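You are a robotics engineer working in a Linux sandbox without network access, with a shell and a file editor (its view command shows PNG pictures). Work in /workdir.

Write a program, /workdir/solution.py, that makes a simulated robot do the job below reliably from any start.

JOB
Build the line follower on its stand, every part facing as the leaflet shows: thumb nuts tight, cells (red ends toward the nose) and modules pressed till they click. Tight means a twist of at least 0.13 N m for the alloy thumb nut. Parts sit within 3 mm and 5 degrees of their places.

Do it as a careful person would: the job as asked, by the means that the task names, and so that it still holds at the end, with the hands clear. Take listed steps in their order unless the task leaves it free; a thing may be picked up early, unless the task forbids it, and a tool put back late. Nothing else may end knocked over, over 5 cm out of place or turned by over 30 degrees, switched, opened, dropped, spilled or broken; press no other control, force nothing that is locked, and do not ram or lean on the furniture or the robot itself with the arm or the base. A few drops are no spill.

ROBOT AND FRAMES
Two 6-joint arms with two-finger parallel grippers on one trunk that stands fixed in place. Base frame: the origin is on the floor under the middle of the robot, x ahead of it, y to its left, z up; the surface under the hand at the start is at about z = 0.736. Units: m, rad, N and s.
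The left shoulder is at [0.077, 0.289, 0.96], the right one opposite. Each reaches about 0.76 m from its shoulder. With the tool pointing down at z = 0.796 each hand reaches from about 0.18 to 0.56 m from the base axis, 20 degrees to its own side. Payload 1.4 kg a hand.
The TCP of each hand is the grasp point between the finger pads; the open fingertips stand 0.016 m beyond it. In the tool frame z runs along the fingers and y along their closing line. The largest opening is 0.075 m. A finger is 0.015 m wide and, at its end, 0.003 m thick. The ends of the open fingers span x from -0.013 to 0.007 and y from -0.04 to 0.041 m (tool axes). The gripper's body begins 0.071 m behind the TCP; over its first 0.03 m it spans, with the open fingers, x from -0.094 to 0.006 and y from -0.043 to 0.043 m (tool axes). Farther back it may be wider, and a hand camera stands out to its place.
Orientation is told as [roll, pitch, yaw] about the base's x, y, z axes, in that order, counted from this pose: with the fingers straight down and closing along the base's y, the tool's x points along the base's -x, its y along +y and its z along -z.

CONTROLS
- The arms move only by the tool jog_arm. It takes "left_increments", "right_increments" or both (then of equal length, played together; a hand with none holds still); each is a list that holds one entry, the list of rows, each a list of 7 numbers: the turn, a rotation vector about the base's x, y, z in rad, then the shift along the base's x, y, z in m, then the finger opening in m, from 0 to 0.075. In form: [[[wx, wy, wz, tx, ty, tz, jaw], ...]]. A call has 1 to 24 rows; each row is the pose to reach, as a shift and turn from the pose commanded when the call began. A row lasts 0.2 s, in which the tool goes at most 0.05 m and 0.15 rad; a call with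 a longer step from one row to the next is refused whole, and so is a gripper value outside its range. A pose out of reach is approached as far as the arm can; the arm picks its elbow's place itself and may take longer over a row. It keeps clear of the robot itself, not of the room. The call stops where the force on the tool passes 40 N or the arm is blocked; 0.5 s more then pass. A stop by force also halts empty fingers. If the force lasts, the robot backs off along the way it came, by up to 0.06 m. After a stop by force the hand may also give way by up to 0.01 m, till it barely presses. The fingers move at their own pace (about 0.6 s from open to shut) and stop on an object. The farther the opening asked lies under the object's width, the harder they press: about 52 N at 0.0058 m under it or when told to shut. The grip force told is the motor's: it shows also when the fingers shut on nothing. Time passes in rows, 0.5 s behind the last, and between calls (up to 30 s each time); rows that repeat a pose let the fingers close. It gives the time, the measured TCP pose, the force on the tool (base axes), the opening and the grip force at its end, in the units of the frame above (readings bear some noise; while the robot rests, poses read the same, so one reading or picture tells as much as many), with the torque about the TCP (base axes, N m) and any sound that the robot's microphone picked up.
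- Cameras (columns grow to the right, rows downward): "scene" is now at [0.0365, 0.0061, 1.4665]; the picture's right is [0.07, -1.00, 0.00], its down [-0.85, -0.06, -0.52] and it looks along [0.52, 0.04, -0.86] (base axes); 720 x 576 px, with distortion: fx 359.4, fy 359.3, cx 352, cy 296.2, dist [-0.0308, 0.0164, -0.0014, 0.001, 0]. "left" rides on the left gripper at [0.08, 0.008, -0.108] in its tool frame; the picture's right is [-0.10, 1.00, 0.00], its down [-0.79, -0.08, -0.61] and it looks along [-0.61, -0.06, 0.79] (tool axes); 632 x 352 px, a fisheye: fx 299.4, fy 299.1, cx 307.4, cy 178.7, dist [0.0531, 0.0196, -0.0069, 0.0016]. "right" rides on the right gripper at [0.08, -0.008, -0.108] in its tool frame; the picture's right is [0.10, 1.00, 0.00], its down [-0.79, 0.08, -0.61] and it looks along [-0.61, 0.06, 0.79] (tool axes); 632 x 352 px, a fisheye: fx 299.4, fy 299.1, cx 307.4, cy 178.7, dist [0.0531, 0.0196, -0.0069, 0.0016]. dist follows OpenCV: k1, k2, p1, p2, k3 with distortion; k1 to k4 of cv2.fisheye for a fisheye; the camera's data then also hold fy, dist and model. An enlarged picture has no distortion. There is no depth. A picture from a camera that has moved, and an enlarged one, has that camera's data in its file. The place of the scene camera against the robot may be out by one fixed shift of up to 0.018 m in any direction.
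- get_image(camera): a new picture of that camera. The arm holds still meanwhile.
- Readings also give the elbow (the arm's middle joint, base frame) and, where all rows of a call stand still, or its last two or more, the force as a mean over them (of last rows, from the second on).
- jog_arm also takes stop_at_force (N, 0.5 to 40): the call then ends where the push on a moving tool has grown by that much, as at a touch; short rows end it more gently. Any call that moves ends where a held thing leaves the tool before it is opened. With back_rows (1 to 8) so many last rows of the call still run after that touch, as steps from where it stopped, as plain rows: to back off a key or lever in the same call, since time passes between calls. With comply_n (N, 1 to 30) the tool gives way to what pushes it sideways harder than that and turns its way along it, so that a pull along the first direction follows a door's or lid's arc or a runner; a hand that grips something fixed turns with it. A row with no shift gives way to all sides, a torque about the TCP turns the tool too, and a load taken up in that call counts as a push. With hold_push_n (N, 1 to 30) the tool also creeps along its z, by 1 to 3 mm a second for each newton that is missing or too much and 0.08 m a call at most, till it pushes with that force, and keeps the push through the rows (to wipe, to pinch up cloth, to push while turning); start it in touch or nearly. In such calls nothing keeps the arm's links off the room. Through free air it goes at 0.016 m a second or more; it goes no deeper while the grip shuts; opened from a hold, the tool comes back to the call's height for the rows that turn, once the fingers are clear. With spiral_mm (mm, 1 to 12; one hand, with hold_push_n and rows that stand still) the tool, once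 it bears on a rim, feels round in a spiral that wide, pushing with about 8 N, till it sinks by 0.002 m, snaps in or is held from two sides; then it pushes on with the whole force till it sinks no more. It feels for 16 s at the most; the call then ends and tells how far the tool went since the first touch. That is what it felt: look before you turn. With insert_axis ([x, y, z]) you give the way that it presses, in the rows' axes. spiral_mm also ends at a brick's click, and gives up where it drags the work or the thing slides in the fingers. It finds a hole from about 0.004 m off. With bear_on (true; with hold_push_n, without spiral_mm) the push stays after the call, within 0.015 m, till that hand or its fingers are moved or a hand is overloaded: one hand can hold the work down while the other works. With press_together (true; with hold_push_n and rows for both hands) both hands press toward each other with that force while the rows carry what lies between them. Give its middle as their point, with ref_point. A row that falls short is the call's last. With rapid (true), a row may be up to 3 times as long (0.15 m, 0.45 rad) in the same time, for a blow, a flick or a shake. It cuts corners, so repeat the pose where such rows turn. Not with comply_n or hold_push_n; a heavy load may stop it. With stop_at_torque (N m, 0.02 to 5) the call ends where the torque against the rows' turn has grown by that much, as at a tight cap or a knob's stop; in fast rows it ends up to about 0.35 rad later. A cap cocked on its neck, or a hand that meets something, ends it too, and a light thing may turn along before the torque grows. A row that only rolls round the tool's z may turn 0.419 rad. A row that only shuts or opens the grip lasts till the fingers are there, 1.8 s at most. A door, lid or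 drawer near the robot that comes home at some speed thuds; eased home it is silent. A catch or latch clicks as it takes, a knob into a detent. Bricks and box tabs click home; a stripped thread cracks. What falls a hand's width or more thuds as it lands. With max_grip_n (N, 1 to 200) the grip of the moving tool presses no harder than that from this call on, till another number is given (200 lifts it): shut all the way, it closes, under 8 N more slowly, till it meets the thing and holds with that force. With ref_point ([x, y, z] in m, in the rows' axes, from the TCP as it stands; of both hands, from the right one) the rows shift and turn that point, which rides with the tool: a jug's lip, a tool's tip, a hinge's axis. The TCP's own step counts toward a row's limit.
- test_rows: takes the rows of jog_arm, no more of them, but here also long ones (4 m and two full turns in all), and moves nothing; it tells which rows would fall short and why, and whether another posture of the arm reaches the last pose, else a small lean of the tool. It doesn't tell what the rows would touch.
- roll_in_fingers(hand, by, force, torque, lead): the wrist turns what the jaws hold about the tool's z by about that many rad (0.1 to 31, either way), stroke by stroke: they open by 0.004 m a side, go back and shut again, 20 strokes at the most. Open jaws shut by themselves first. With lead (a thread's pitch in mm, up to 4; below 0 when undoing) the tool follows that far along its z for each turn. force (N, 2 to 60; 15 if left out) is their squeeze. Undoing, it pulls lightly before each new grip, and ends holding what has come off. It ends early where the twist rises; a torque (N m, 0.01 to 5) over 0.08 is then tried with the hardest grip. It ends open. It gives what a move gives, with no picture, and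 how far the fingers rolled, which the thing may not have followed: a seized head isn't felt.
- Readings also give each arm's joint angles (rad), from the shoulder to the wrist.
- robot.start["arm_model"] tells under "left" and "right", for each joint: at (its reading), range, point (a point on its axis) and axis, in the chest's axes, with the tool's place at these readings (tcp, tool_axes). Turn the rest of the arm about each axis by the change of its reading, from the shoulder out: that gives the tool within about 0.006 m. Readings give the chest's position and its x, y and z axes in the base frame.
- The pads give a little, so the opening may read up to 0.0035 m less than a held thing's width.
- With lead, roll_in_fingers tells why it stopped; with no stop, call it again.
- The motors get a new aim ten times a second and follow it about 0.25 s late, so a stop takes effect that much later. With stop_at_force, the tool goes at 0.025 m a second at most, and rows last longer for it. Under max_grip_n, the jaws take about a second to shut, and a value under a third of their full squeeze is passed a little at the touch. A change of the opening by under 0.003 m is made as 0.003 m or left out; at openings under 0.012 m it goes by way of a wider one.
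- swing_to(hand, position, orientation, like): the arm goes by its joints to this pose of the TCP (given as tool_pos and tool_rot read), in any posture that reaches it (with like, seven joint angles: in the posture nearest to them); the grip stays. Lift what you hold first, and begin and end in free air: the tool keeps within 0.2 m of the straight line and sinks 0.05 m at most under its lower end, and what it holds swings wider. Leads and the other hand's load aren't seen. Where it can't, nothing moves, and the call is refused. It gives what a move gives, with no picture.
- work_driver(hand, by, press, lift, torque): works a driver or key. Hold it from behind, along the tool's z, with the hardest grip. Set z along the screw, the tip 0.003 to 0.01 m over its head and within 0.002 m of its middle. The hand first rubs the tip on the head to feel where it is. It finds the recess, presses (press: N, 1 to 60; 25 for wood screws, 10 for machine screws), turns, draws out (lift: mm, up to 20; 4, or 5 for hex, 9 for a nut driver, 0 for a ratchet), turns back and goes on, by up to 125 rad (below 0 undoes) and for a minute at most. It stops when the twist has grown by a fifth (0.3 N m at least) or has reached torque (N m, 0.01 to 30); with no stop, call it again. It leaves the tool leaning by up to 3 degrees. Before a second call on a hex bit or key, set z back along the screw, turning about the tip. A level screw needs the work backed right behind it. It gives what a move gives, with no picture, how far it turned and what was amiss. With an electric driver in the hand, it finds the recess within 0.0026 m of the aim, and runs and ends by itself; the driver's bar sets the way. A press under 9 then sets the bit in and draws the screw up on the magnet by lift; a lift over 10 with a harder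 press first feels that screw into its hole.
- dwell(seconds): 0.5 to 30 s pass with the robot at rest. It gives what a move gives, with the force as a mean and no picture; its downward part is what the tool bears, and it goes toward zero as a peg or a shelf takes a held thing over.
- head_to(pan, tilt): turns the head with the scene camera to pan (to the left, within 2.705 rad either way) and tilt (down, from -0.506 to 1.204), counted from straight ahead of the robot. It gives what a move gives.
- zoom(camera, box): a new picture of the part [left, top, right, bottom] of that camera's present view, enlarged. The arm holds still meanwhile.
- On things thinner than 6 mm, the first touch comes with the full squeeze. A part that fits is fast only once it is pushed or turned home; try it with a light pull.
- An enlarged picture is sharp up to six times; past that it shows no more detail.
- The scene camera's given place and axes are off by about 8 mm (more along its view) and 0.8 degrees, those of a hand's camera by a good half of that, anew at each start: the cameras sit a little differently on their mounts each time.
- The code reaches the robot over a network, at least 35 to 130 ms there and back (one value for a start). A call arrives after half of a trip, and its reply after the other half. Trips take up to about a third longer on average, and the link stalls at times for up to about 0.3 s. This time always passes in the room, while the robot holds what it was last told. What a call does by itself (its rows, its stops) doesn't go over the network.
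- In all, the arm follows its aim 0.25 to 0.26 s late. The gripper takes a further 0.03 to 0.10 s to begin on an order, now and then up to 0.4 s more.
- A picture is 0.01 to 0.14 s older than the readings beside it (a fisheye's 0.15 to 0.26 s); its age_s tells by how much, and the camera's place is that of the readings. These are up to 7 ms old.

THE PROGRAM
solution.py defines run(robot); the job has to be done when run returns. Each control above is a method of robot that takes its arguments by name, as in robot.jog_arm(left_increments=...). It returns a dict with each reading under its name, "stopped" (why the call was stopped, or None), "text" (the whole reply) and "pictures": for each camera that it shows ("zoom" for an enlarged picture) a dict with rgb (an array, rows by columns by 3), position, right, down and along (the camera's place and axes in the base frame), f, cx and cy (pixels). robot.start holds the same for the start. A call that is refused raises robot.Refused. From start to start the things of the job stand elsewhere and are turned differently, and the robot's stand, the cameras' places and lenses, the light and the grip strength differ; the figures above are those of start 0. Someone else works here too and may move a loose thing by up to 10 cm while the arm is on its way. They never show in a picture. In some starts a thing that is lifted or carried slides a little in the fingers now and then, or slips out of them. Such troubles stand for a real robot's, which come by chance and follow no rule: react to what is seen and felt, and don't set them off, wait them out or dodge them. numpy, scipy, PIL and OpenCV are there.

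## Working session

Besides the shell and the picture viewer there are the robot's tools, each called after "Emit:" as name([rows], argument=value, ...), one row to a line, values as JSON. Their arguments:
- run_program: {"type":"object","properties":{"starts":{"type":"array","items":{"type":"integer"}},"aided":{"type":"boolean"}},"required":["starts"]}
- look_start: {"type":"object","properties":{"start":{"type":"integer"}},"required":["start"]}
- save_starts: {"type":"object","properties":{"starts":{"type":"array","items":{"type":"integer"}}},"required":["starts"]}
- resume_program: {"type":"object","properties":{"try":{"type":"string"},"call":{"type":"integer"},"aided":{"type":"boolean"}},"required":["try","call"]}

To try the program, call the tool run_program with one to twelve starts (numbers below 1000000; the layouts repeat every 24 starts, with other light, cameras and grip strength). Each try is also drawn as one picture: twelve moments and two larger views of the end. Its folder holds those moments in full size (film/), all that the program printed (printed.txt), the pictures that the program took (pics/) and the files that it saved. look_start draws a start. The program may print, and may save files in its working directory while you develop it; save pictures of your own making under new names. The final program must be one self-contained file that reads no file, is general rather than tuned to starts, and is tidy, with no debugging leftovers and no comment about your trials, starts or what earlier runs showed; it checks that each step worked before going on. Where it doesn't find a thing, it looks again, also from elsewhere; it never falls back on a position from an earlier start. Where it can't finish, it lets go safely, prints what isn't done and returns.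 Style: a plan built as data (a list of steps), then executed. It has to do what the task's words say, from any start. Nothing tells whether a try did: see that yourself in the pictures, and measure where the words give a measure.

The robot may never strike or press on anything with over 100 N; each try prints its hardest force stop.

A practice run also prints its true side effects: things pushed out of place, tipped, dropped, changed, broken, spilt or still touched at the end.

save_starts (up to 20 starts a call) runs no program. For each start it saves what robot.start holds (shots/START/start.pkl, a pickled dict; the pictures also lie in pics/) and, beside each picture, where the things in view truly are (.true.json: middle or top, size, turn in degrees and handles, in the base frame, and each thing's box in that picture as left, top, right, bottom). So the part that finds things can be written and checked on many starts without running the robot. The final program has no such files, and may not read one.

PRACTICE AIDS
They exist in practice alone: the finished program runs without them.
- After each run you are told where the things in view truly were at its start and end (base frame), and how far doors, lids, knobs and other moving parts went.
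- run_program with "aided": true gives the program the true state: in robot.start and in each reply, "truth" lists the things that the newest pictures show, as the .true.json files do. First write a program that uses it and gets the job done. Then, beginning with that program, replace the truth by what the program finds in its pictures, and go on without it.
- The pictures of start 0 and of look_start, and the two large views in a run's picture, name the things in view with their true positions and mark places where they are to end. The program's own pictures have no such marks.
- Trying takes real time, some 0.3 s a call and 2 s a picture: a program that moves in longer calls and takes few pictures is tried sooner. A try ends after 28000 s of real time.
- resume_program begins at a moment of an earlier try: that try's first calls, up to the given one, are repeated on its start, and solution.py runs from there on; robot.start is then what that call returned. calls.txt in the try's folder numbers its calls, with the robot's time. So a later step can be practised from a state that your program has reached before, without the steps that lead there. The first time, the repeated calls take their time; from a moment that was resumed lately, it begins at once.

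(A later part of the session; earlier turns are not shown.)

```bash
cd /workdir/dev; cat src/m_nut.py src/i_search.py
```

```text
# ----------------------------------------------------------------------------
# Screwing a thumb nut down
# ----------------------------------------------------------------------------

PITCH = 0.8 * MM
THREAD = 6 * PITCH
TIGHT = 0.15
WRIST_DRAG = 0.07
PUSH = 1.5
TIP_ROOM = 2 * MM
LIGHT_SQUEEZE, SQUEEZE = 0.0032, 0.008
STEADY_ELBOW = -0.83


class Spanner:
    """A hand's postures round a nut, ordered so that going through them turns it clockwise.

    A slight lean is best, as the wrist can then make the strokes while the arm stays nearly still.
    """

    STEP = 2 * np.pi / len(SYMMETRIES["thumb nut"])
    CENTRED = np.diag(1 / np.r_[np.radians([2, 2, 8]), 2.2 * MM, 2.2 * MM, 2.2 * MM])

    def __init__(self, shop, nut, seat):
        self.shop, self.nut, self.seat = shop, nut, seat
        grips, terrain, choices = grips_of(nut.kind, 5), shop.terrain(nut), []
        for hand in shop.hands:
            costs, openings = holds(hand, tools_at(nut.kind, shift(z=-TIP_ROOM) @ seat, grips), grips, terrain,
                                    rise=THREAD + TIP_ROOM)
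            for k in np.flatnonzero(np.isfinite(costs).sum(0) > 3):
                q = hand.calibration.rough_joints(seat @ SYMMETRIES[nut.kind] @ grips.poses[k])
                usable = np.isfinite(costs[:, k]) & (q[:, 2] > STEADY_ELBOW)
                for possible, run in itertools.groupby(np.argsort(q[:, 5]), usable.__getitem__):
                    run = list(run)
                    if possible and len(run) > 3:
                        cost = ((60 + 100 * np.ptp(q[run, :3], axis=0).sum()) / (len(run) - 1) + 2 * grips.costs[k]
                                + costs[run, k].mean() + (hand is not shop.working))
                        choices.append((cost, hand, SYMMETRIES[nut.kind][run[0]] @ grips.poses[k], grips.widths[k],
                                        openings[run, k].min(), q[run]))
        if not choices:
            raise Trouble("there is no room to turn the thumb nut")
        _, self.hand, self.grip, self.width, opening, q = min(choices, key=lambda choice: choice[0])
        self.open, self.shut = min(opening, self.width + 0.012), self.width - LIGHT_SQUEEZE
        self.last, self.middle = len(q) - 1, np.argmin(np.abs(q[:, 5]))
        self.at, self.pace = self.middle, min(1.45, 0.17 / np.abs(np.diff(q[:, :5], axis=0)).max())
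        self.q = q  #D
        say('spanner', self.hand.hand, len(q), self.middle, 'pace', self.pace, 'along', self.grip[:3, 2], 'tip', apply(self.grip, np.array([0, 0, .016])) / MM, self.open / MM)  #D

    def tool(self, place):
        return shift(z=self.nut.thread) @ self.seat @ frame(rot_z(-place * self.STEP)) @ self.grip

    def sweep(self, end, pace, push=0.0):
        """Aims that lead from the present place of the stroke to another, with a gentle start and finish."""
        hand, rows = self.hand, np.arange(1, int(abs(end - self.at) / pace + 1.2 * pace) + 2)
        speeds = np.minimum(pace, 0.5 * np.minimum(rows, rows[::-1]))
        places = self.at + (end - self.at) * np.cumsum(speeds) / speeds.sum()
        start, *path = (hand.joints(self.tool(place)) for place in (self.at, *places))
        wrench = np.r_[0, 0, 0, -push * UP]
        return [aim + hand.loaded(q, self.nut.middle, wrench)
                for aim, q in zip(hand.aims_along(start, path)[0], [*path, path[-1]])]

    def note_place(self):
        turn = self.hand.pose[:3, :3] @ self.tool(self.last / 2)[:3, :3].T
        self.at = self.last / 2 - rot_vector(turn)[2] / self.STEP

    def go_back(self, start):
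        """Ease off, open, go back and see that the fingers stand round the nut."""
        hand, back = self.hand, self.sweep(start, self.pace)
        rest = hand.aim_for(hand.q, np.zeros(6))
        if hand.send([rest, rest, *back], [hand.jaw] + [self.open] * (len(back) + 1), rapid=True)["stopped"]:
            raise Trouble("the hand is held up at the thumb nut")
        self.off = fmt(difference(hand.pose, self.tool(start)))[3:]  #D
        hand.settle(self.tool(start), self.nut.middle, self.CENTRED, 3)
        self.note_place()

    def turn(self, end, pace, **options):
        """Shut the fingers and turn the nut; tells whether the turn was stopped."""
        hand, start = self.hand, self.at
        shutting = [hand.aim_for(hand.q, np.zeros(6))] if hand.jaw != self.shut else []
        aims = shutting + self.sweep(end, pace, PUSH)
        stopped = hand.send(aims, [self.shut] * len(aims), **options)["stopped"]
        self.note_place()
        say('  stroke', self.off, start, self.at, self.nut.thread / MM, 'gap', hand.gap / MM, hand.reply[hand.hand + '_grasp_force'], 'twist', hand.twist, fmt(difference(hand.pose, self.tool(self.at)))[[0, 1, 3, 4, 5]])  #D
        if hand.gap < max(self.shut + 0.0008, self.width - 0.005):
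            raise Trouble("the fingers have lost the thumb nut")
        self.nut.thread = max(0.0, self.nut.thread - (self.at - start) * self.STEP / (2 * np.pi) * PITCH)
        return stopped

    def resists(self):
        """With a new grip, where the wrist reads truest, try short turns: a tight nut holds the hand back."""
        self.go_back(max(0, min(self.middle, self.last - 1)))
        twists = []
        for step in (0.3, 0.3, 0.3):
            self.turn(self.at + step, 0.5)
            twists.append(self.hand.twist - WRIST_DRAG)
        self.hand.grip(self.shut)
        return max(twists) > TIGHT

    def tighten(self):
        """Run the nut down briskly with a light grip, then with a hard one and a feel for its stop,
        until it has twice withstood the twist of a tight one."""
        hand, nut = self.hand, self.nut
        hand.jaw = self.open
        self.shop.travel(hand, hand.joints(shift(z=0.018) @ self.tool(self.at)))
        if not locate(self.shop, hand, nut, [shift(z=nut.thread) @ self.seat]):
            lose(self.shop, nut)
            raise Trouble("the thumb nut is not on its stud")
        hand.approach(self.tool(self.at))
        while nut.thread > 0.2 * PITCH:
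            self.go_back(0)
            self.turn(min(self.last, (nut.thread / PITCH - 0.08) * 2 * np.pi / self.STEP), self.pace, rapid=True)
        self.shut = self.width - SQUEEZE
        for _ in range(int(7 * 2 * np.pi / self.STEP / self.last)):
            self.go_back(0)
            stopped = self.turn(self.last, 0.5, stop_at_torque=0.16)
            if (stopped or hand.twist > TIGHT + WRIST_DRAG) and self.resists() and self.resists():
                hand.grip(self.open)
                withdraw(hand)
                return hand
        raise Trouble("the thumb nut does not get tight")
# ----------------------------------------------------------------------------
# Searching for parts
# ----------------------------------------------------------------------------

SEARCH_GRID = np.mgrid[-0.58:0.585:0.01, -0.34:0.285:0.01, 0:0.005:0.01][..., 0].transpose(1, 2, 0)
SURVEY_DISTANCE = 0.29


def study(shop, hand, place, kinds, width, part=None):
    """Take a close view of a place and tell what lies there; a known part is first tried where it should be."""
    view = hand.view(place, width)
    others = shop.landmarks(part) + [known.body for known in shop.parts if known is not part and not known.fitted
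                                     and not known.on_rest] + hand.bodies()
    scale = max(2, round(view.f * MM / norm(place - view.pose[:3, 3])))
    novelty, terrain = Novelty(view, others, scale, 15), shop.terrain(part)
    expected = part and confirm(novelty, others, part.kind, part.pose, terrain)
    findings = [expected] if part else []
    if not (part and part.on_rest and expected.match > 0.48):
        findings += identify(novelty, others, place, kinds, terrain)
    for found in findings[:2]:
        findings += [confirm(novelty, others, found.kind, pose, terrain) for pose in overturned(found.kind, found.pose)]
    certain = {found.kind for found in findings if found.sound and found.match > SURE}
    findings = [found for found in findings if found.sound or found.kind not in certain]
    best = max(findings, key=lambda found: found.worth * (1.06 if found is expected else 1), default=None)
    say('study', place / MM, [(f.kind[:4], int(np.degrees(np.arccos(np.clip(f.pose[2, 2], -1, 1)))), int(max(f.evidence, -9999)), int(f.area), round(float(f.match), 2)) for f in ([best] + findings[:3] if best else [])])  #D
    snap('study', view, [(SOLIDS[best.kind], best.pose)] if best else others, others)  #D
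    if not (best and best.sound):
        shop.hunches += [best] if best and best.kind in MAIN_COLOURS and min(best.match, best.shown) > 0.52 else []
        still_there = part and expected.match > 0.48 and expected.shown > 0.4 and expected.worth > 0.6 * best.worth
        best = expected if still_there else None
    if best is None:
        return None
    if best.kind == "buzzer":
        best.pose = turned_buzzer(view, best.pose, others, (part or best).pose)
    return best


def turned_buzzer(view, pose, others, earlier):
    """A buzzer looks alike after a quarter turn but for its strips; if they do not show, the earlier pose decides."""
    across, along = strip_gap(view, pose, others)
    say('strips', across, along)  #D
    wrong = across > along + 0.06 if across else along < 0.04 if along else abs(pose[:3, 0] @ earlier[:3, 0]) < 0.7
    return pose @ frame(rot_z(np.pi / 2)) if wrong else pose


def take_stock(shop, hand, view):
    """Find lost parts where they last were or among what stands out in a wide view; gives the cells that it covers."""
    novelty = Novelty(view, shop.landmarks() + shop.clutter() + shop.room + hand.bodies(), 2, 8)

    def in_sight(points):
        x, y, z = np.moveaxis(apply(inverse(view.pose), points), -1, 0)
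        return (np.abs(x) < 0.85 * z) & (y > -1.4 * z) & (np.linalg.norm(points - view.pose[:3, 3], axis=-1) < 0.42)

    strayed = [part for part in shop.lost if part.pose is not None]
    for part in strayed:
        if in_sight(part.middle):
            regain(shop, study(shop, hand, part.middle, [], part.solid.span + 0.06, part))
    for _, spot in novelty.spots({MAIN_COLOURS[part.kind] for part in strayed if part.kind in MAIN_COLOURS})[:16]:
        known = any(np.min(np.linalg.norm(apply(part.pose, outer_points(part.kind))[:, :2] - spot[:2], axis=1)) < 0.009
                    for part in shop.parts)
        if shop.lost and in_sight(spot) and not known:
            kinds = {part.kind for part in shop.lost + shop.parts if not (part.fitted or part.on_rest)}
            regain(shop, study(shop, hand, spot, sorted(kinds), 0.1 if kinds <= set(LOOSE) else 0.2))
    open_ground = cv2.erode((novelty.depth > 0.15).astype(np.uint8), np.ones((9, 9))) > 0
    pixels = view.project(SEARCH_GRID + [0, 0, 0.005])
    at = tuple(np.clip(pixels / 2, 0, np.array(novelty.shape[::-1]) - 1).astype(int).T[::-1].transpose(0, 2, 1))
    unhidden = np.linalg.norm(novelty.points[at] - SEARCH_GRID, axis=-1) < 0.03
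    return view.inside(pixels, 10) & open_ground[at] & unhidden & in_sight(SEARCH_GRID)


def survey(shop, hand, q, point):
    hand.jaw = 0.015
    shop.travel(hand, q)
    view = shop.look(hand, point, 0.66)
    if not view.oriented and len(hand.calibration.sightings) < 3:
        return np.zeros(SEARCH_GRID.shape[:2], bool)
    return take_stock(shop, hand, view)


def search(shop, first_views=()):
    """Look, from ever new places, where lost parts are likeliest to be, until all are found.

    In the end a fair sighting has to do for a sure one; every part is looked at again before it is gripped.
    """
    free = within_reach(SEARCH_GRID) & (Terrain([], shop.ground).height(SEARCH_GRID) < 0.01)
    x, y = SEARCH_GRID[..., 0], SEARCH_GRID[..., 1]
    hope = np.where((np.abs(x) < 0.51) & (y > -0.29) & (y < 0.18), 1.0, 0.15)
    for part in shop.lost:
        if part.pose is not None:
            hope += 20 * np.exp(-np.sum((SEARCH_GRID - part.middle)[..., :2] ** 2, axis=-1) / 0.11 ** 2)
    hope, cameras, shop.hunches = hope * free, [], []
    for hand, point in first_views:
        hope[survey(shop, hand, shop.viewpoint(point, SURVEY_DISTANCE, [hand])[1], point)] *= 0.05
    for turn in range(16):
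        if not shop.lost:
            return
        point = SEARCH_GRID[np.unravel_index(np.argmax(cv2.GaussianBlur(hope, (0, 0), 5) * free), hope.shape)]
        hope *= 1 - 0.5 * np.exp(-np.sum((SEARCH_GRID - point) ** 2, axis=-1) / 0.06 ** 2)
        try:
            hand, q = shop.viewpoint(point, SURVEY_DISTANCE - 0.05 * (turn > 5), shop.hands, 0.4 * (turn > 5), cameras)
        except Trouble:
            continue
        hope[survey(shop, hand, q, point)] *= 0.05
        cameras = cameras[-3:] + [hand.camera[:3, 3]]
    for hunch in sorted(shop.hunches, key=lambda hunch: -hunch.match):
        if any(part.kind == hunch.kind for part in shop.lost):
            regain(shop, hunch)


def lose(shop, part):
    if part in shop.parts:
        shop.parts.remove(part)
    shop.lost.append(Part(part.kind, part.pose))


def regain(shop, found):
    """A finding takes the place of a lost part of its kind, or else of one that was seen less surely.

    Only a part that has gone astray can lie on top of other things.
    """
    if found is None:
        return
    on_bench = apply(found.pose, SOLIDS[found.kind].corners)[:, 2].min() < 0.006
    missing = [part for part in shop.lost if part.kind == found.kind and (on_bench or part.pose is not None)]
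    doubtful = [part for part in shop.parts if part.kind == found.kind and on_bench and part.match < found.match - 0.1]
    for stock, rivals in ((shop.lost, missing), (shop.parts, doubtful)):
        if rivals:
            stock.remove(min(rivals, key=lambda part: part.match))
            shop.parts.append(Part(found.kind, found.pose, match=found.match))
            return


def locate(shop, hand, part, guesses, seat=None):
    """Find a part on the chassis from guesses of its pose; tells whether it shows.

    One view tells little of its distance, so if it seems to be below its seat, it is in truth that much nearer.
    """
    others = [known.body for known in shop.parts if known is not part] + shop.fixtures
    view = shop.look(hand, part.middle, max(0.13, part.solid.span + 0.04), part)
    others += hand.bodies(view.pose @ inverse(hand.mount))
    fits = [(fit_edges([view], [(part.solid, start)], others, part.middle, stiffness(1.5 * DEG, MM), (12, 6, 3),
                       spacing=4), start)
            for start in guesses]
    fit, start = max(fits, key=lambda item: item[0].match)
    say('  located', part.kind, fit.match, fmt(twist_of(fit.motion @ start @ inverse(guesses[0]), part.middle)))  #D
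    snap('located', view, [(part.solid, fit.motion @ start)], others)  #D
    if fit.match > 0.4:
        part.pose = fit.motion @ start
        sight = part.middle - view.pose[:3, 3]
        sunk = 0.0 if seat is None else max(0.0, (apply(seat, part.solid.middle) - part.middle)[2])
        part.pose = shift(*sunk * sight / sight[2]) @ part.pose
    return fit.match > 0.4


def check_on(shop, hand, part):
    """Look at a part that a hand hovers over; it counts as lost if it is not there."""
    wide = shop.look(hand, part.middle, 0.4)
    if part.on_chassis and locate(shop, hand, part, [part.pose]):
        return
    kinds = sorted({other.kind for other in [part, *shop.lost]})
    found = study(shop, hand, part.middle, kinds, max(0.11, part.solid.span + 0.05), part)
    if not found or found.kind != part.kind:
        lose(shop, part)
        take_stock(shop, hand, wide)
        raise Trouble(f"the {part.kind} is no longer where it was")
    part.pose, part.match = found.pose, 1.0
```

```bash
cd /workdir/dev; cat src/n_plan.py src/h_world.py
```

```text
# ----------------------------------------------------------------------------
# The plan, in the order of the leaflet, and its execution
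# ----------------------------------------------------------------------------


@dataclass(frozen=True)
class Step:
    """A part, its seat (mm and degrees) on the chassis or on an earlier step's part, the gates on its way,
    how it is made fast, and the earlier steps whose parts it clamps."""
    name: str
    kind: str
    base: "Step | None"
    seat: tuple
    gates: tuple
    fastening: str = "none"
    clamps: tuple = ()


NEAR_BED, FAR_BED = ((Gate(26, (2, 1.5), (2, 2, 2), (0, 3 * side), beyond=0),
                      Gate(7.5, (0.8, 0.5), (1, 3, 1), (0, -0.4 * side), beyond=0, wall=(0, -side))) for side in SIDES)
BAR_POSTS = (Gate(17.2, (0.6, 0.6), (1.5, 1.5, 1.5), beyond=1), Gate(6, (0.6, 1), (1.5, 1.5, 1.5), beyond=1))
STUD = (Gate(6.5, (0.55, 0.55), (2, 2, 3)),)
CELL_HOLDER = (Gate(15, (0.6, 1.5), (4, 1.5, 1.5), (-0.7, 0)),
               Gate(9.4, (0.4, 0.9), (4, 1, 1), (0.2, 0), 0.8, benefit=0.7))
TWO_STUDS = (Gate(14, (0.7, 0.7), (1.5, 0.8, 0.45)),)
SOCKET = (Gate(4, (0.45, 0.7), (1.2, 1.2, 1.2), through=0.7, benefit=0.25),)

DECK = Step("upper deck", "deck", None, (12, 0, 54, 0), TWO_STUDS)
DRIVE = (
    Step("near drive unit", "drive unit", None, (114, -8.4, 36.5, 0), NEAR_BED),
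    Step("far drive unit", "drive unit", None, (114, 8.4, 36.5, 180), FAR_BED),
    Step("clamp bar", "clamp bar", None, (114, 0, 48.8, 0), BAR_POSTS),
)
PLAN = [
    *DRIVE,
    Step("nut on the clamp bar", "thumb nut", None, (114, 0, 54.8, 0), STUD, "screw", DRIVE),
    Step("far cell", "cell", None, (12.25, 17.5, 35, 0), CELL_HOLDER, "click"),
    Step("near cell", "cell", None, (12.25, -17.5, 35, 0), CELL_HOLDER, "click"),
    DECK,
    Step("front nut on the deck", "thumb nut", None, (-48, 0, 57, 0), STUD, "screw", (DECK,)),
    Step("rear nut on the deck", "thumb nut", None, (72, 0, 57, 0), STUD, "screw", (DECK,)),
    Step("buzzer", "buzzer", DECK, (-31, 0, 5.5, 0), SOCKET, "click"),
    Step("driver", "driver", DECK, (-2, 0, 5.5, 0), SOCKET, "click"),
    Step("controller", "controller", DECK, (29, 0, 5.5, 0), SOCKET, "click"),
    Step("range sensor", "range sensor", None, (-78.1, 0, 26.5, 0), SOCKET, "click"),
    Step("far line sensor", "line sensor", None, (-114.1, 29, 26.5, 0), SOCKET, "click"),
    Step("near line sensor", "line sensor", None, (-114.1, -29, 26.5, 0), SOCKET, "click"),
]
TRIES = 8


def fitted_in(shop, step):
    return next((part for part in shop.parts if part.fitted == step.name), None)


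def seat_of(shop, step):
    seat = frame(rot_z(step.seat[3] * DEG), np.array(step.seat[:3]) * MM)
    if step.base is None:
        return seat
    base = fitted_in(shop, step.base)
    return (base.pose if base else seat_of(shop, step.base)) @ seat


def bring_forward(shop):
    """Parts that the growing robot would put out of reach are first laid in front of it."""
    for part in [part for part in shop.parts if not part.on_rest and part.middle[1] > 0]:
        last = max(k for k, step in enumerate(PLAN) if step.kind == part.kind)
        now, later = (Journey(shop, part, seat_of(shop, PLAN[last])) for _ in range(2))
        later.terrain = Terrain([(SOLIDS[step.kind], seat_of(shop, step)) for step in PLAN[:last]], now.terrain)
        if abs(part.middle[0]) < 0.22 and not later.any_start().cost < now.any_start().cost + 1:
            hand = pick_up(shop, now)
            pose, _, opening = now.next_stop(hand, aside=True)
            put_down(shop, hand, pose, opening)


def fetch(shop, step, seat):
    """Take up a part for a seat, with stops for a new grip if need be.

    Gives the hand, the part's pose in the seat and how far the fingers may open there.
    """
    journeys = [Journey(shop, part, seat) for part in shop.parts if part.kind == step.kind and not part.fitted]
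    if not journeys:
        raise Trouble(f"no {step.kind} is to be found")
    journey = min(journeys, key=lambda journey: (not journey.part.on_chassis, journey.best_start().cost))
    for _ in range(6):
        hand = pick_up(shop, journey)
        pose, arrived, opening = journey.next_stop(hand)
        if arrived:
            return hand, pose, opening
        put_down(shop, hand, pose, opening)
    raise Trouble(f"the {step.kind} cannot be turned the right way up")


def sits(shop, hand, part, pose):
    """Whether a part is seen in its seat, from where the hand is or else from two other places."""
    cameras = []
    for turn in range(3):
        hand = shop.go_and_see(part.middle, 0.5, cameras) if turn else hand
        cameras.append(hand.camera[:3, 3])
        if locate(shop, hand, part, [pose, part.pose, *overturned(part.kind, pose)], pose):
            level = nearest_likeness(part.kind, pose, part.pose)
            miss = twist_of(part.pose @ inverse(level), part.middle)
            if norm(miss[3:]) < 2.8 * MM and norm(miss[:3]) < 4.8 * DEG:
                part.pose = motion(miss * [0, 0, 1, 1, 1, 0], part.middle) @ level
                return True
    return False


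def screw_down(shop, step, nut, seat):
    """Tighten a nut, and see anew how the clamped parts sit, as they may have shifted within their play."""
    hand = Spanner(shop, nut, seat).tighten()
    if not sits(shop, hand, nut, nearest_likeness(nut.kind, seat, nut.pose)):
        raise Trouble("the thumb nut is not all the way down")
    shop.go_and_see(np.mean([fitted_in(shop, clamped).middle for clamped in step.clamps], axis=0), 0)
    for clamped in step.clamps:
        part = fitted_in(shop, clamped)
        if not sits(shop, shop.working, part, nearest_likeness(part.kind, seat_of(shop, clamped), part.pose)):
            print(f"The {clamped.name} is clamped, but is not seen to sit right.")


def carry_out(shop, step):
    """Bring a part to its seat, make it fast and see that it sits."""
    seat, part = seat_of(shop, step), fitted_in(shop, step)
    if part is None:
        hand, pose, opening = fetch(shop, step, seat)
        checkpoint('held', shop)  #D
        hand.held.thread = THREAD * (step.fastening == "screw")
        pose = shift(z=hand.held.thread) @ pose
        insert(shop, hand, pose, step.gates)
        if step.fastening == "click":
            press_home(shop, hand, pose, step.gates[-1])
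        else:
            bed_down(shop, hand, pose, step.gates[-1])
        part = let_go(shop, hand, opening)
        part.on_chassis = True
        withdraw(hand)
        if step.fastening == "click" and not hand.clicks:
            hand = press_from_above(shop, part, pose)
        if not sits(shop, hand, part, pose):
            if step.fastening != "click":
                raise Trouble(f"the {step.kind} does not sit right")
            print(f"The {step.name} has clicked, but is not seen to sit right.")
            part.pose = pose
        part.fitted = step.name
    if step.fastening == "screw":
        screw_down(shop, step, part, seat)


def recover(shop):
    """After a trouble, get both hands empty and clear."""
    for hand in shop.hands:
        if hand.held and hand.empty:
            lose(shop, hand.give_up())
        elif hand.held:
            pose, _, opening = Journey(shop, hand.held, hand.load).next_stop(hand, aside=True)
            put_down(shop, hand, pose, opening)
        elif hand.gap > hand.jaw + 0.002:
            hand.grip(min(hand.gap + 0.008, OPEN))
        way = shop.way_up(hand, hand.q, shop.terrain())[1:]
        if way and hand is shop.working:
            hand.follow(way)


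def attempt(shop, action):
    """Try an action again and again, with things put in order after each trouble; gives the last trouble if all fail.

    A hand that was held up has learnt a false friction, which is forgotten, and it shuns that pose from then on.
    """
    trouble, frictions = None, {hand: hand.friction.values for hand in shop.hands}
    for _ in range(TRIES):
        try:
            if trouble:
                recover(shop)
                search(shop)
            return action(shop)
        except (Trouble, shop.robot.Refused, ValueError, IndexError, cv2.error) as error:
            say('TROUBLE', error if isinstance(error, Trouble) else traceback.format_exc()[-700:], show=True)  #D
            trouble, hand = error, shop.working
            if hand:
                hand.friction.values, hand.mishaps = frictions[hand], (*hand.mishaps, hand.pose)
    return trouble


def learn_mounts(shop):
    for hand in shop.hands:
        hand.learn_mount()


def find_parts(shop):
    search(shop, [(hand, np.array([-x * hand.side, y, 0])) for hand in shop.hands[::-1]
                  for x, y in ((0.12, -0.08), (0.38, -0.12), (0.25, 0.07))])


def stand_clear(shop):
    recover(shop)
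    for hand in sorted(shop.hands, key=lambda hand: hand is not shop.working):
        shop.travel(hand, shop.folded(hand))


def run(robot):
    try:
        shop, steps = Workshop(robot), list(PLAN)
    except (Trouble, robot.Refused) as trouble:
        print(f"Nothing is done, because {trouble}.")
        return
    trouble = attempt(shop, learn_mounts) or attempt(shop, find_parts)
    checkpoint('ready', shop)  #D
    if not trouble:
        attempt(shop, bring_forward)
    while steps and not trouble:
        say('=== STEP', len(PLAN) - len(steps), steps[0].name)  #D
        trouble = attempt(shop, partial(carry_out, step=steps[0]))
        checkpoint(f'after{len(PLAN) - len(steps)}', shop)  #D
        steps = steps if trouble else steps[1:]
    if steps:
        print(f"Stopped because {trouble}. Not done: {', '.join(step.name for step in steps)}.")
    if attempt(shop, stand_clear):
        print("Not done: the hands could not be drawn back.")
# ----------------------------------------------------------------------------
# What is known of the bench, and getting about above it
# ----------------------------------------------------------------------------

FOLDED = np.array([0.3, -0.5, 0.2, 1.4, 0, 0])
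STRAY_HEIGHT = 0.02


@dataclass(eq=False)
class Part:
    kind: str
    pose: np.ndarray
    fitted: str = ""
    on_rest: bool = False
    on_chassis: bool = False
    thread: float = 0.0
    match: float = 1.0

    @property
    def solid(self):
        return SOLIDS[self.kind]

    @property
    def body(self):
        return self.solid, self.pose

    @property
    def middle(self):
        return apply(self.pose, self.solid.middle)


class Workshop:
    """The two hands and the parts that lie about or are fitted; a held part belongs to its hand."""

    def __init__(self, robot):
        self.robot, board = robot, find_board(robot)
        self.hands = [Hand(robot, name, board) for name in ("left", "right")]
        self.fixtures = [(BENCH, np.eye(4)), (CHASSIS, np.eye(4))]
        self.room = [(WALLS, np.eye(4)), (PLINTH, inverse(board))]
        self.ground = Terrain(self.fixtures + self.room)
        self.parts = [Part(kind, pose, on_rest=True) for kind, pose in RESTS]
        self.lost = [Part(kind, None) for kind in LOOSE]
        self.working, self.hunches = None, []
        globals()['SHOP'] = self  #D

    def landmarks(self, without=None):
        return self.fixtures + [part.body
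                                for part in self.parts if (part.fitted or part.on_rest) and part is not without]

    def clutter(self, without=None):
        return [part.body for part in self.parts if not (part.fitted or part.on_rest) and part is not without]

    def look(self, hand, point, width, without=None):
        """A view round a point, with its camera's pose corrected by the landmarks in it.

        The chassis has some play on its stand, so close views of it leave the bench out and count for more.
        """
        view, landmarks = hand.view(point, width), self.landmarks(without)
        close = int(width < 0.21
                    and np.all(np.abs(point - CHASSIS.middle) < CHASSIS.high - CHASSIS.middle + [0, 0, 0.03]))
        others = landmarks[:close] + self.clutter(without) + self.room + ([without.body] if without else [])
        hand.orient(view, landmarks[close:], others, 8 if close else 1)
        if not hand.held: snap('look', view, self.landmarks(), self.clutter() + hand.bodies())  #D
        return view

    def terrain(self, without=None):
        return Terrain([part.body for part in self.parts if part is not without], self.ground)

    def other(self, hand):
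        return self.hands[hand is self.hands[0]]

    def folded(self, hand):
        return FOLDED * [hand.side, 1, 1, 1, 1, 1]

    def headroom(self, hand, q, terrain):
        """How far a hand, its load and its arm stay from everything, with margins fit for travel."""
        calibration, other = hand.calibration, self.other(hand)
        tool, spine = calibration.modelled(q), arm_spine(calibration, q)
        points = [opened(FINGERTIPS[::3], hand.jaw), opened(FINGER_ROOTS[::3], hand.jaw), HAND_BODY[::2]]
        if hand.held:
            points.append(apply(hand.hold, skin(hand.held.solid, 0.015)))
        points = apply(tool, np.vstack(points))
        theirs = np.vstack([arm_spine(other.calibration, other.q),
                            apply(other.pose, [[0, 0, -0.02], [0.08, 0, -0.11]])])
        ours = np.concatenate([spine, points[..., ::12, :]], axis=-2)
        apart = np.linalg.norm(ours[..., None, :] - theirs, axis=-1).min((-1, -2)) - 0.11
        return np.minimum.reduce([terrain.clearance(points, 14), points[..., 2].min(-1) - STRAY_HEIGHT, apart,
                                  terrain.clearance(spine, ARM_RADIUS + 10) - ARM_RADIUS * MM])

    def way_up(self, hand, q, terrain):
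        """Joint angles, from these straight up until the hand is above its surroundings."""
        pose = hand.calibration.pose(q)
        path = np.array([q] + [hand.joints(shift(z=0.015 * k) @ pose) for k in range(1, 7)])
        possible = np.all((path > JOINT_LOW - [0, 0, 0.1, 0, 0, 0]) & (path < JOINT_HIGH), axis=1)
        path = path[:1 + np.cumprod(possible[1:]).sum()]
        clear = np.minimum(self.headroom(hand, path, terrain), 0.008)
        return list(path[:1 + np.argmax(clear - 1e-4 * np.arange(len(path)))])

    def route(self, hand, start, end, terrain):
        """The shortest clear one of many arched ways between two postures, as a function of the share gone."""
        random = np.random.default_rng(0)
        lift = np.linalg.lstsq(jacobian((start + end) / 2, forward((start + end) / 2)[:3, 3])[3:, :4], UP,
                               rcond=0.05)[0]
        bulges = [np.r_[lift * height, 0, 0] for height in np.arange(0, 0.2, 0.02)]
        bulges += [(self.folded(hand) - (start + end) / 2) * random.random() * [0, 1, 1, 1, 1, 0]
                   + random.normal(0, 0.15, 6) for _ in range(200)]

        def way(bulge, shares):
            arch = np.sqrt(np.sin(np.pi * np.clip(shares, 0, 1))) * np.minimum(1, 8 * np.minimum(shares, 1 - shares))
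            return start + np.outer(shares, end - start) + np.outer(arch, bulge)

        first, last = (self.headroom(hand, q, terrain) for q in (start, end))
        for bulge in sorted(bulges, key=norm):
            q = way(bulge, np.linspace(0, 1, 41))
            at = forward(q)[:, :3, 3]
            needed = np.minimum.reduce([first + 0.2 * np.linalg.norm(at - at[0], axis=1), np.full(len(q), 0.02),
                                        last + 0.2 * np.linalg.norm(at - at[-1], axis=1)]) - 0.003
            allowed = (np.all(q > np.minimum.reduce([JOINT_LOW, start, end]) - 1e-6)
                       and np.all(q < np.maximum.reduce([JOINT_HIGH, start, end]) + 1e-6))
            if allowed and np.all(self.headroom(hand, q, terrain) > needed):
                return partial(way, bulge)
        raise Trouble(f"the {hand.hand} hand finds no clear way")

    def travel(self, hand, q):
        """Take a hand to a posture: up out of any nook, over, and down into the new one."""
        other = self.other(hand)
        if norm(other.q - self.folded(other)) > 0.3 and norm(q - self.folded(hand)) > 0.3:
            self.travel(other, self.folded(other))
        if self.working is not hand:
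            self.working = hand
            hand.swing(hand.aim)
        terrain = self.terrain()
        near = difference(hand.calibration.pose(q), hand.pose)
        if norm(near[3:5]) < 0.004 and norm(near[:3]) < 0.06:
            path = hand.line(hand.calibration.pose(q), 0.012)
        else:
            up, down = self.way_up(hand, hand.q, terrain), self.way_up(hand, q, terrain)[::-1]
            way = self.route(hand, up[-1], down[0], terrain)
            shares = np.linspace(0, 1, 101)
            poses = forward(way(shares))
            steps = np.linalg.norm(difference(poses[1:], poses[:-1]).reshape(-1, 2, 3), axis=2) / [0.3, 0.06]
            gone = np.r_[0, np.cumsum(steps.max(1) + 1e-6)]
            eased = (1 - np.cos(np.linspace(0, np.pi, int(1.3 * gone[-1]) + 4)[1:])) / 2
            path = [*up[1:], *way(np.interp(eased * gone[-1], gone, shares)), *down[len(down) == 1:]]
        reply = hand.follow(path, rapid=True)
        say('  travel', hand.hand, len(path), 'to', hand.pose[:3, 3] / MM, 'miss', fmt(difference(hand.pose, hand.calibration.pose(q))), reply['stopped'])  #D
        if reply["stopped"]:
            raise Trouble(f"the {hand.hand} hand was stopped on its way: {reply['stopped']}")

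    def viewpoint(self, point, distance, hands, slant=0.0, shun=()):
        """A hand and a posture whose camera looks down on a point, from another side than the shunned places."""
        turns = np.array([rot_z(azimuth) @ rot_x(np.pi - tilt) @ rot_z(roll) @ rot_x(-0.42)
                          for azimuth in np.arange(12) * np.pi / 6 for tilt in np.radians([8, 20, 32, 44])
                          for roll in np.arange(12) * np.pi / 6])
        sights = turns @ rot_x(0.42)[:, 2]
        cameras = frame(turns, point - distance * sights)
        terrain, choices = self.terrain(), []
        for hand in hands:
            q = hand.calibration.rough_joints(cameras @ inverse(hand.mount))
            cost = 3 * np.abs(np.arccos(-sights[:, 2]) - slant) + 0.15 * np.abs(q - hand.q).max(1) + strain(q)
            for place in shun:
                cost += 2 * np.exp(-np.sum((sights - unit(point - place)) ** 2, axis=1) / 0.4 ** 2)
            margin = 0.015 + 3 * np.sqrt(hand.calibration.doubt(hand.q)[5, 5])
            good = np.flatnonzero(strain(q) < 1)
            good = good[self.headroom(hand, q[good], terrain) > min(margin, 0.06)]
            choices += [(cost[k], hand, q[k]) for k in good]
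        if not choices:
            raise Trouble("no camera can be brought to look there")
        return min(choices, key=lambda choice: choice[0])[1:]

    def go_and_see(self, point, slant, shun=()):
        """Bring a camera close over a point; gives its hand."""
        hand, q = self.viewpoint(point, 0.19, self.hands, slant, shun)
        self.travel(hand, q)
        return hand
```

```bash
cd /workdir; awk '$2>1040 && $2<1340' runs/053_start102/calls.txt | awk '{printf "%s:%s:%s ", $1,$2,substr($4,1,1)} END{print ""}' | fold -w 200; ls runs/053_start102/pics | grep png | awk -F_ '{printf "%s ", $0}' | cut -c1-600; head -c 600 runs/053_start102/pics/$(ls runs/053_start102/pics | grep json | sed -n 200p)
```

```text
565:1041.4:j 566:1044.0:j 567:1047.9:j 568:1049.1:j 569:1054.7:j 570:1057.3:j 571:1061.4:j 572:1062.6:j 573:1068.5:j 574:1071.1:j 575:1074.0:j 576:1075.4:j 577:1076.7:j 578:1077.9:j 579:1078.9:j 580:1
080.8:j 581:1082.0:j 582:1083.3:j 583:1084.5:j 584:1085.9:j 585:1087.2:j 586:1088.4:j 587:1089.5:j 588:1090.5:j 589:1091.9:j 590:1092.5:z 591:1095.9:j 592:1096.4:z 593:1099.9:j 594:1100.4:z 595:1100.8
:z 596:1103.0:j 597:1104.3:j 598:1105.5:j 599:1107.0:j 600:1107.5:z 601:1110.4:j 602:1110.9:z 603:1112.8:j 604:1113.3:z 605:1114.8:j 606:1116.0:j 607:1117.3:j 608:1118.5:j 609:1119.7:j 610:1121.2:j 61
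1:1121.7:z 612:1125.8:j 613:1126.3:z 614:1131.0:j 615:1131.6:z 616:1133.3:j 617:1133.8:z 618:1135.3:j 619:1136.5:j 620:1137.8:j 621:1139.0:j 622:1140.5:j 623:1141.0:z 624:1145.1:j 625:1145.6:z 626:115
0.3:j 627:1150.8:z 628:1152.3:j 629:1153.6:j 630:1154.1:z 631:1155.6:j 632:1157.1:j 633:1157.6:z 634:1161.7:j 635:1162.2:z 636:1166.9:j 637:1167.5:z 638:1169.2:j 639:1169.7:z 640:1171.2:j 641:1172.4:j
 642:1173.8:j 643:1174.4:z 644:1176.0:j 645:1179.9:j 646:1180.4:z 647:1185.1:j 648:1185.6:z 649:1189.7:j 650:1190.2:z 651:1191.5:j 652:1193.1:j 653:1193.7:z 654:1195.8:j 655:1196.4:z 656:1198.7:j 657:
1199.2:z 658:1202.0:j 659:1202.6:z 660:1202.9:z 661:1203.2:z 662:1204.0:z 663:1204.5:z 664:1204.9:z 665:1205.3:z 666:1207.3:j 667:1207.9:z 668:1208.3:z 669:1208.7:z 670:1209.1:z 671:1211.5:j 672:1212.
0:z 673:1212.4:z 674:1212.9:z 675:1217.0:j 676:1217.6:z 677:1218.0:z 678:1219.2:z 679:1238.9:j 680:1239.7:s 681:1242.4:j 682:1242.9:z 683:1246.3:j 684:1246.8:z 685:1247.2:z 686:1247.8:z 687:1252.3:j 6
88:1253.1:s 689:1256.2:j 690:1256.7:z 691:1257.1:z 692:1260.6:j 693:1261.1:z 694:1264.1:j 695:1265.0:s 696:1268.2:j 697:1268.8:z 698:1269.2:z 699:1271.7:j 700:1272.2:z 701:1272.6:z 702:1276.5:j 703:12
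77.3:s 704:1280.8:j 705:1281.4:z 706:1281.7:z 707:1304.0:z 708:1308.7:j 709:1309.5:s 710:1313.4:j 711:1313.9:z 712:1314.3:z 713:1314.6:z 714:1317.6:j 715:1318.1:z 716:1318.5:z 717:1323.1:j 718:1323.9:
s 719:1326.8:j 720:1327.3:z 721:1330.5:j 722:1331.3:s 723:1333.8:j 724:1334.3:z 725:1337.1:j 726:1337.9:s 
000_left.png 000_right.png 000_scene.png 001_zoom.png 002_zoom.png 004_zoom.png 005_zoom.png 008_zoom.png 014_zoom.png 015_zoom.png 017_zoom.png 018_zoom.png 019_zoom.png 021_zoom.png 022_zoom.png 024_zoom.png 027_zoom.png 028_zoom.png 029_zoom.png 031_zoom.png 034_zoom.png 035_zoom.png 040_zoom.png 041_zoom.png 043_zoom.png 046_zoom.png 049_zoom.png 054_zoom.png 056_zoom.png 065_zoom.png 068_zoom.png 076_zoom.png 077_zoom.png 085_zoom.png 088_zoom.png 090_zoom.png 094_zoom.png 098_zoom.png 1000_zoom.png 1002_zoom.png 1003_zoom.png 1007_zoom.png 100_zoom.png 1011_zoom.png 1012_zoom.png 1013_zo
{"position": [0.4978, 0.1397, 0.9212], "right": [0.9729, -0.0735, 0.2193], "down": [-0.1899, -0.7952, 0.5759], "along": [0.132, -0.6019, -0.7875], "f": 698.9, "cx": 314.6, "cy": 338.3, "age_s": 0.235}
```

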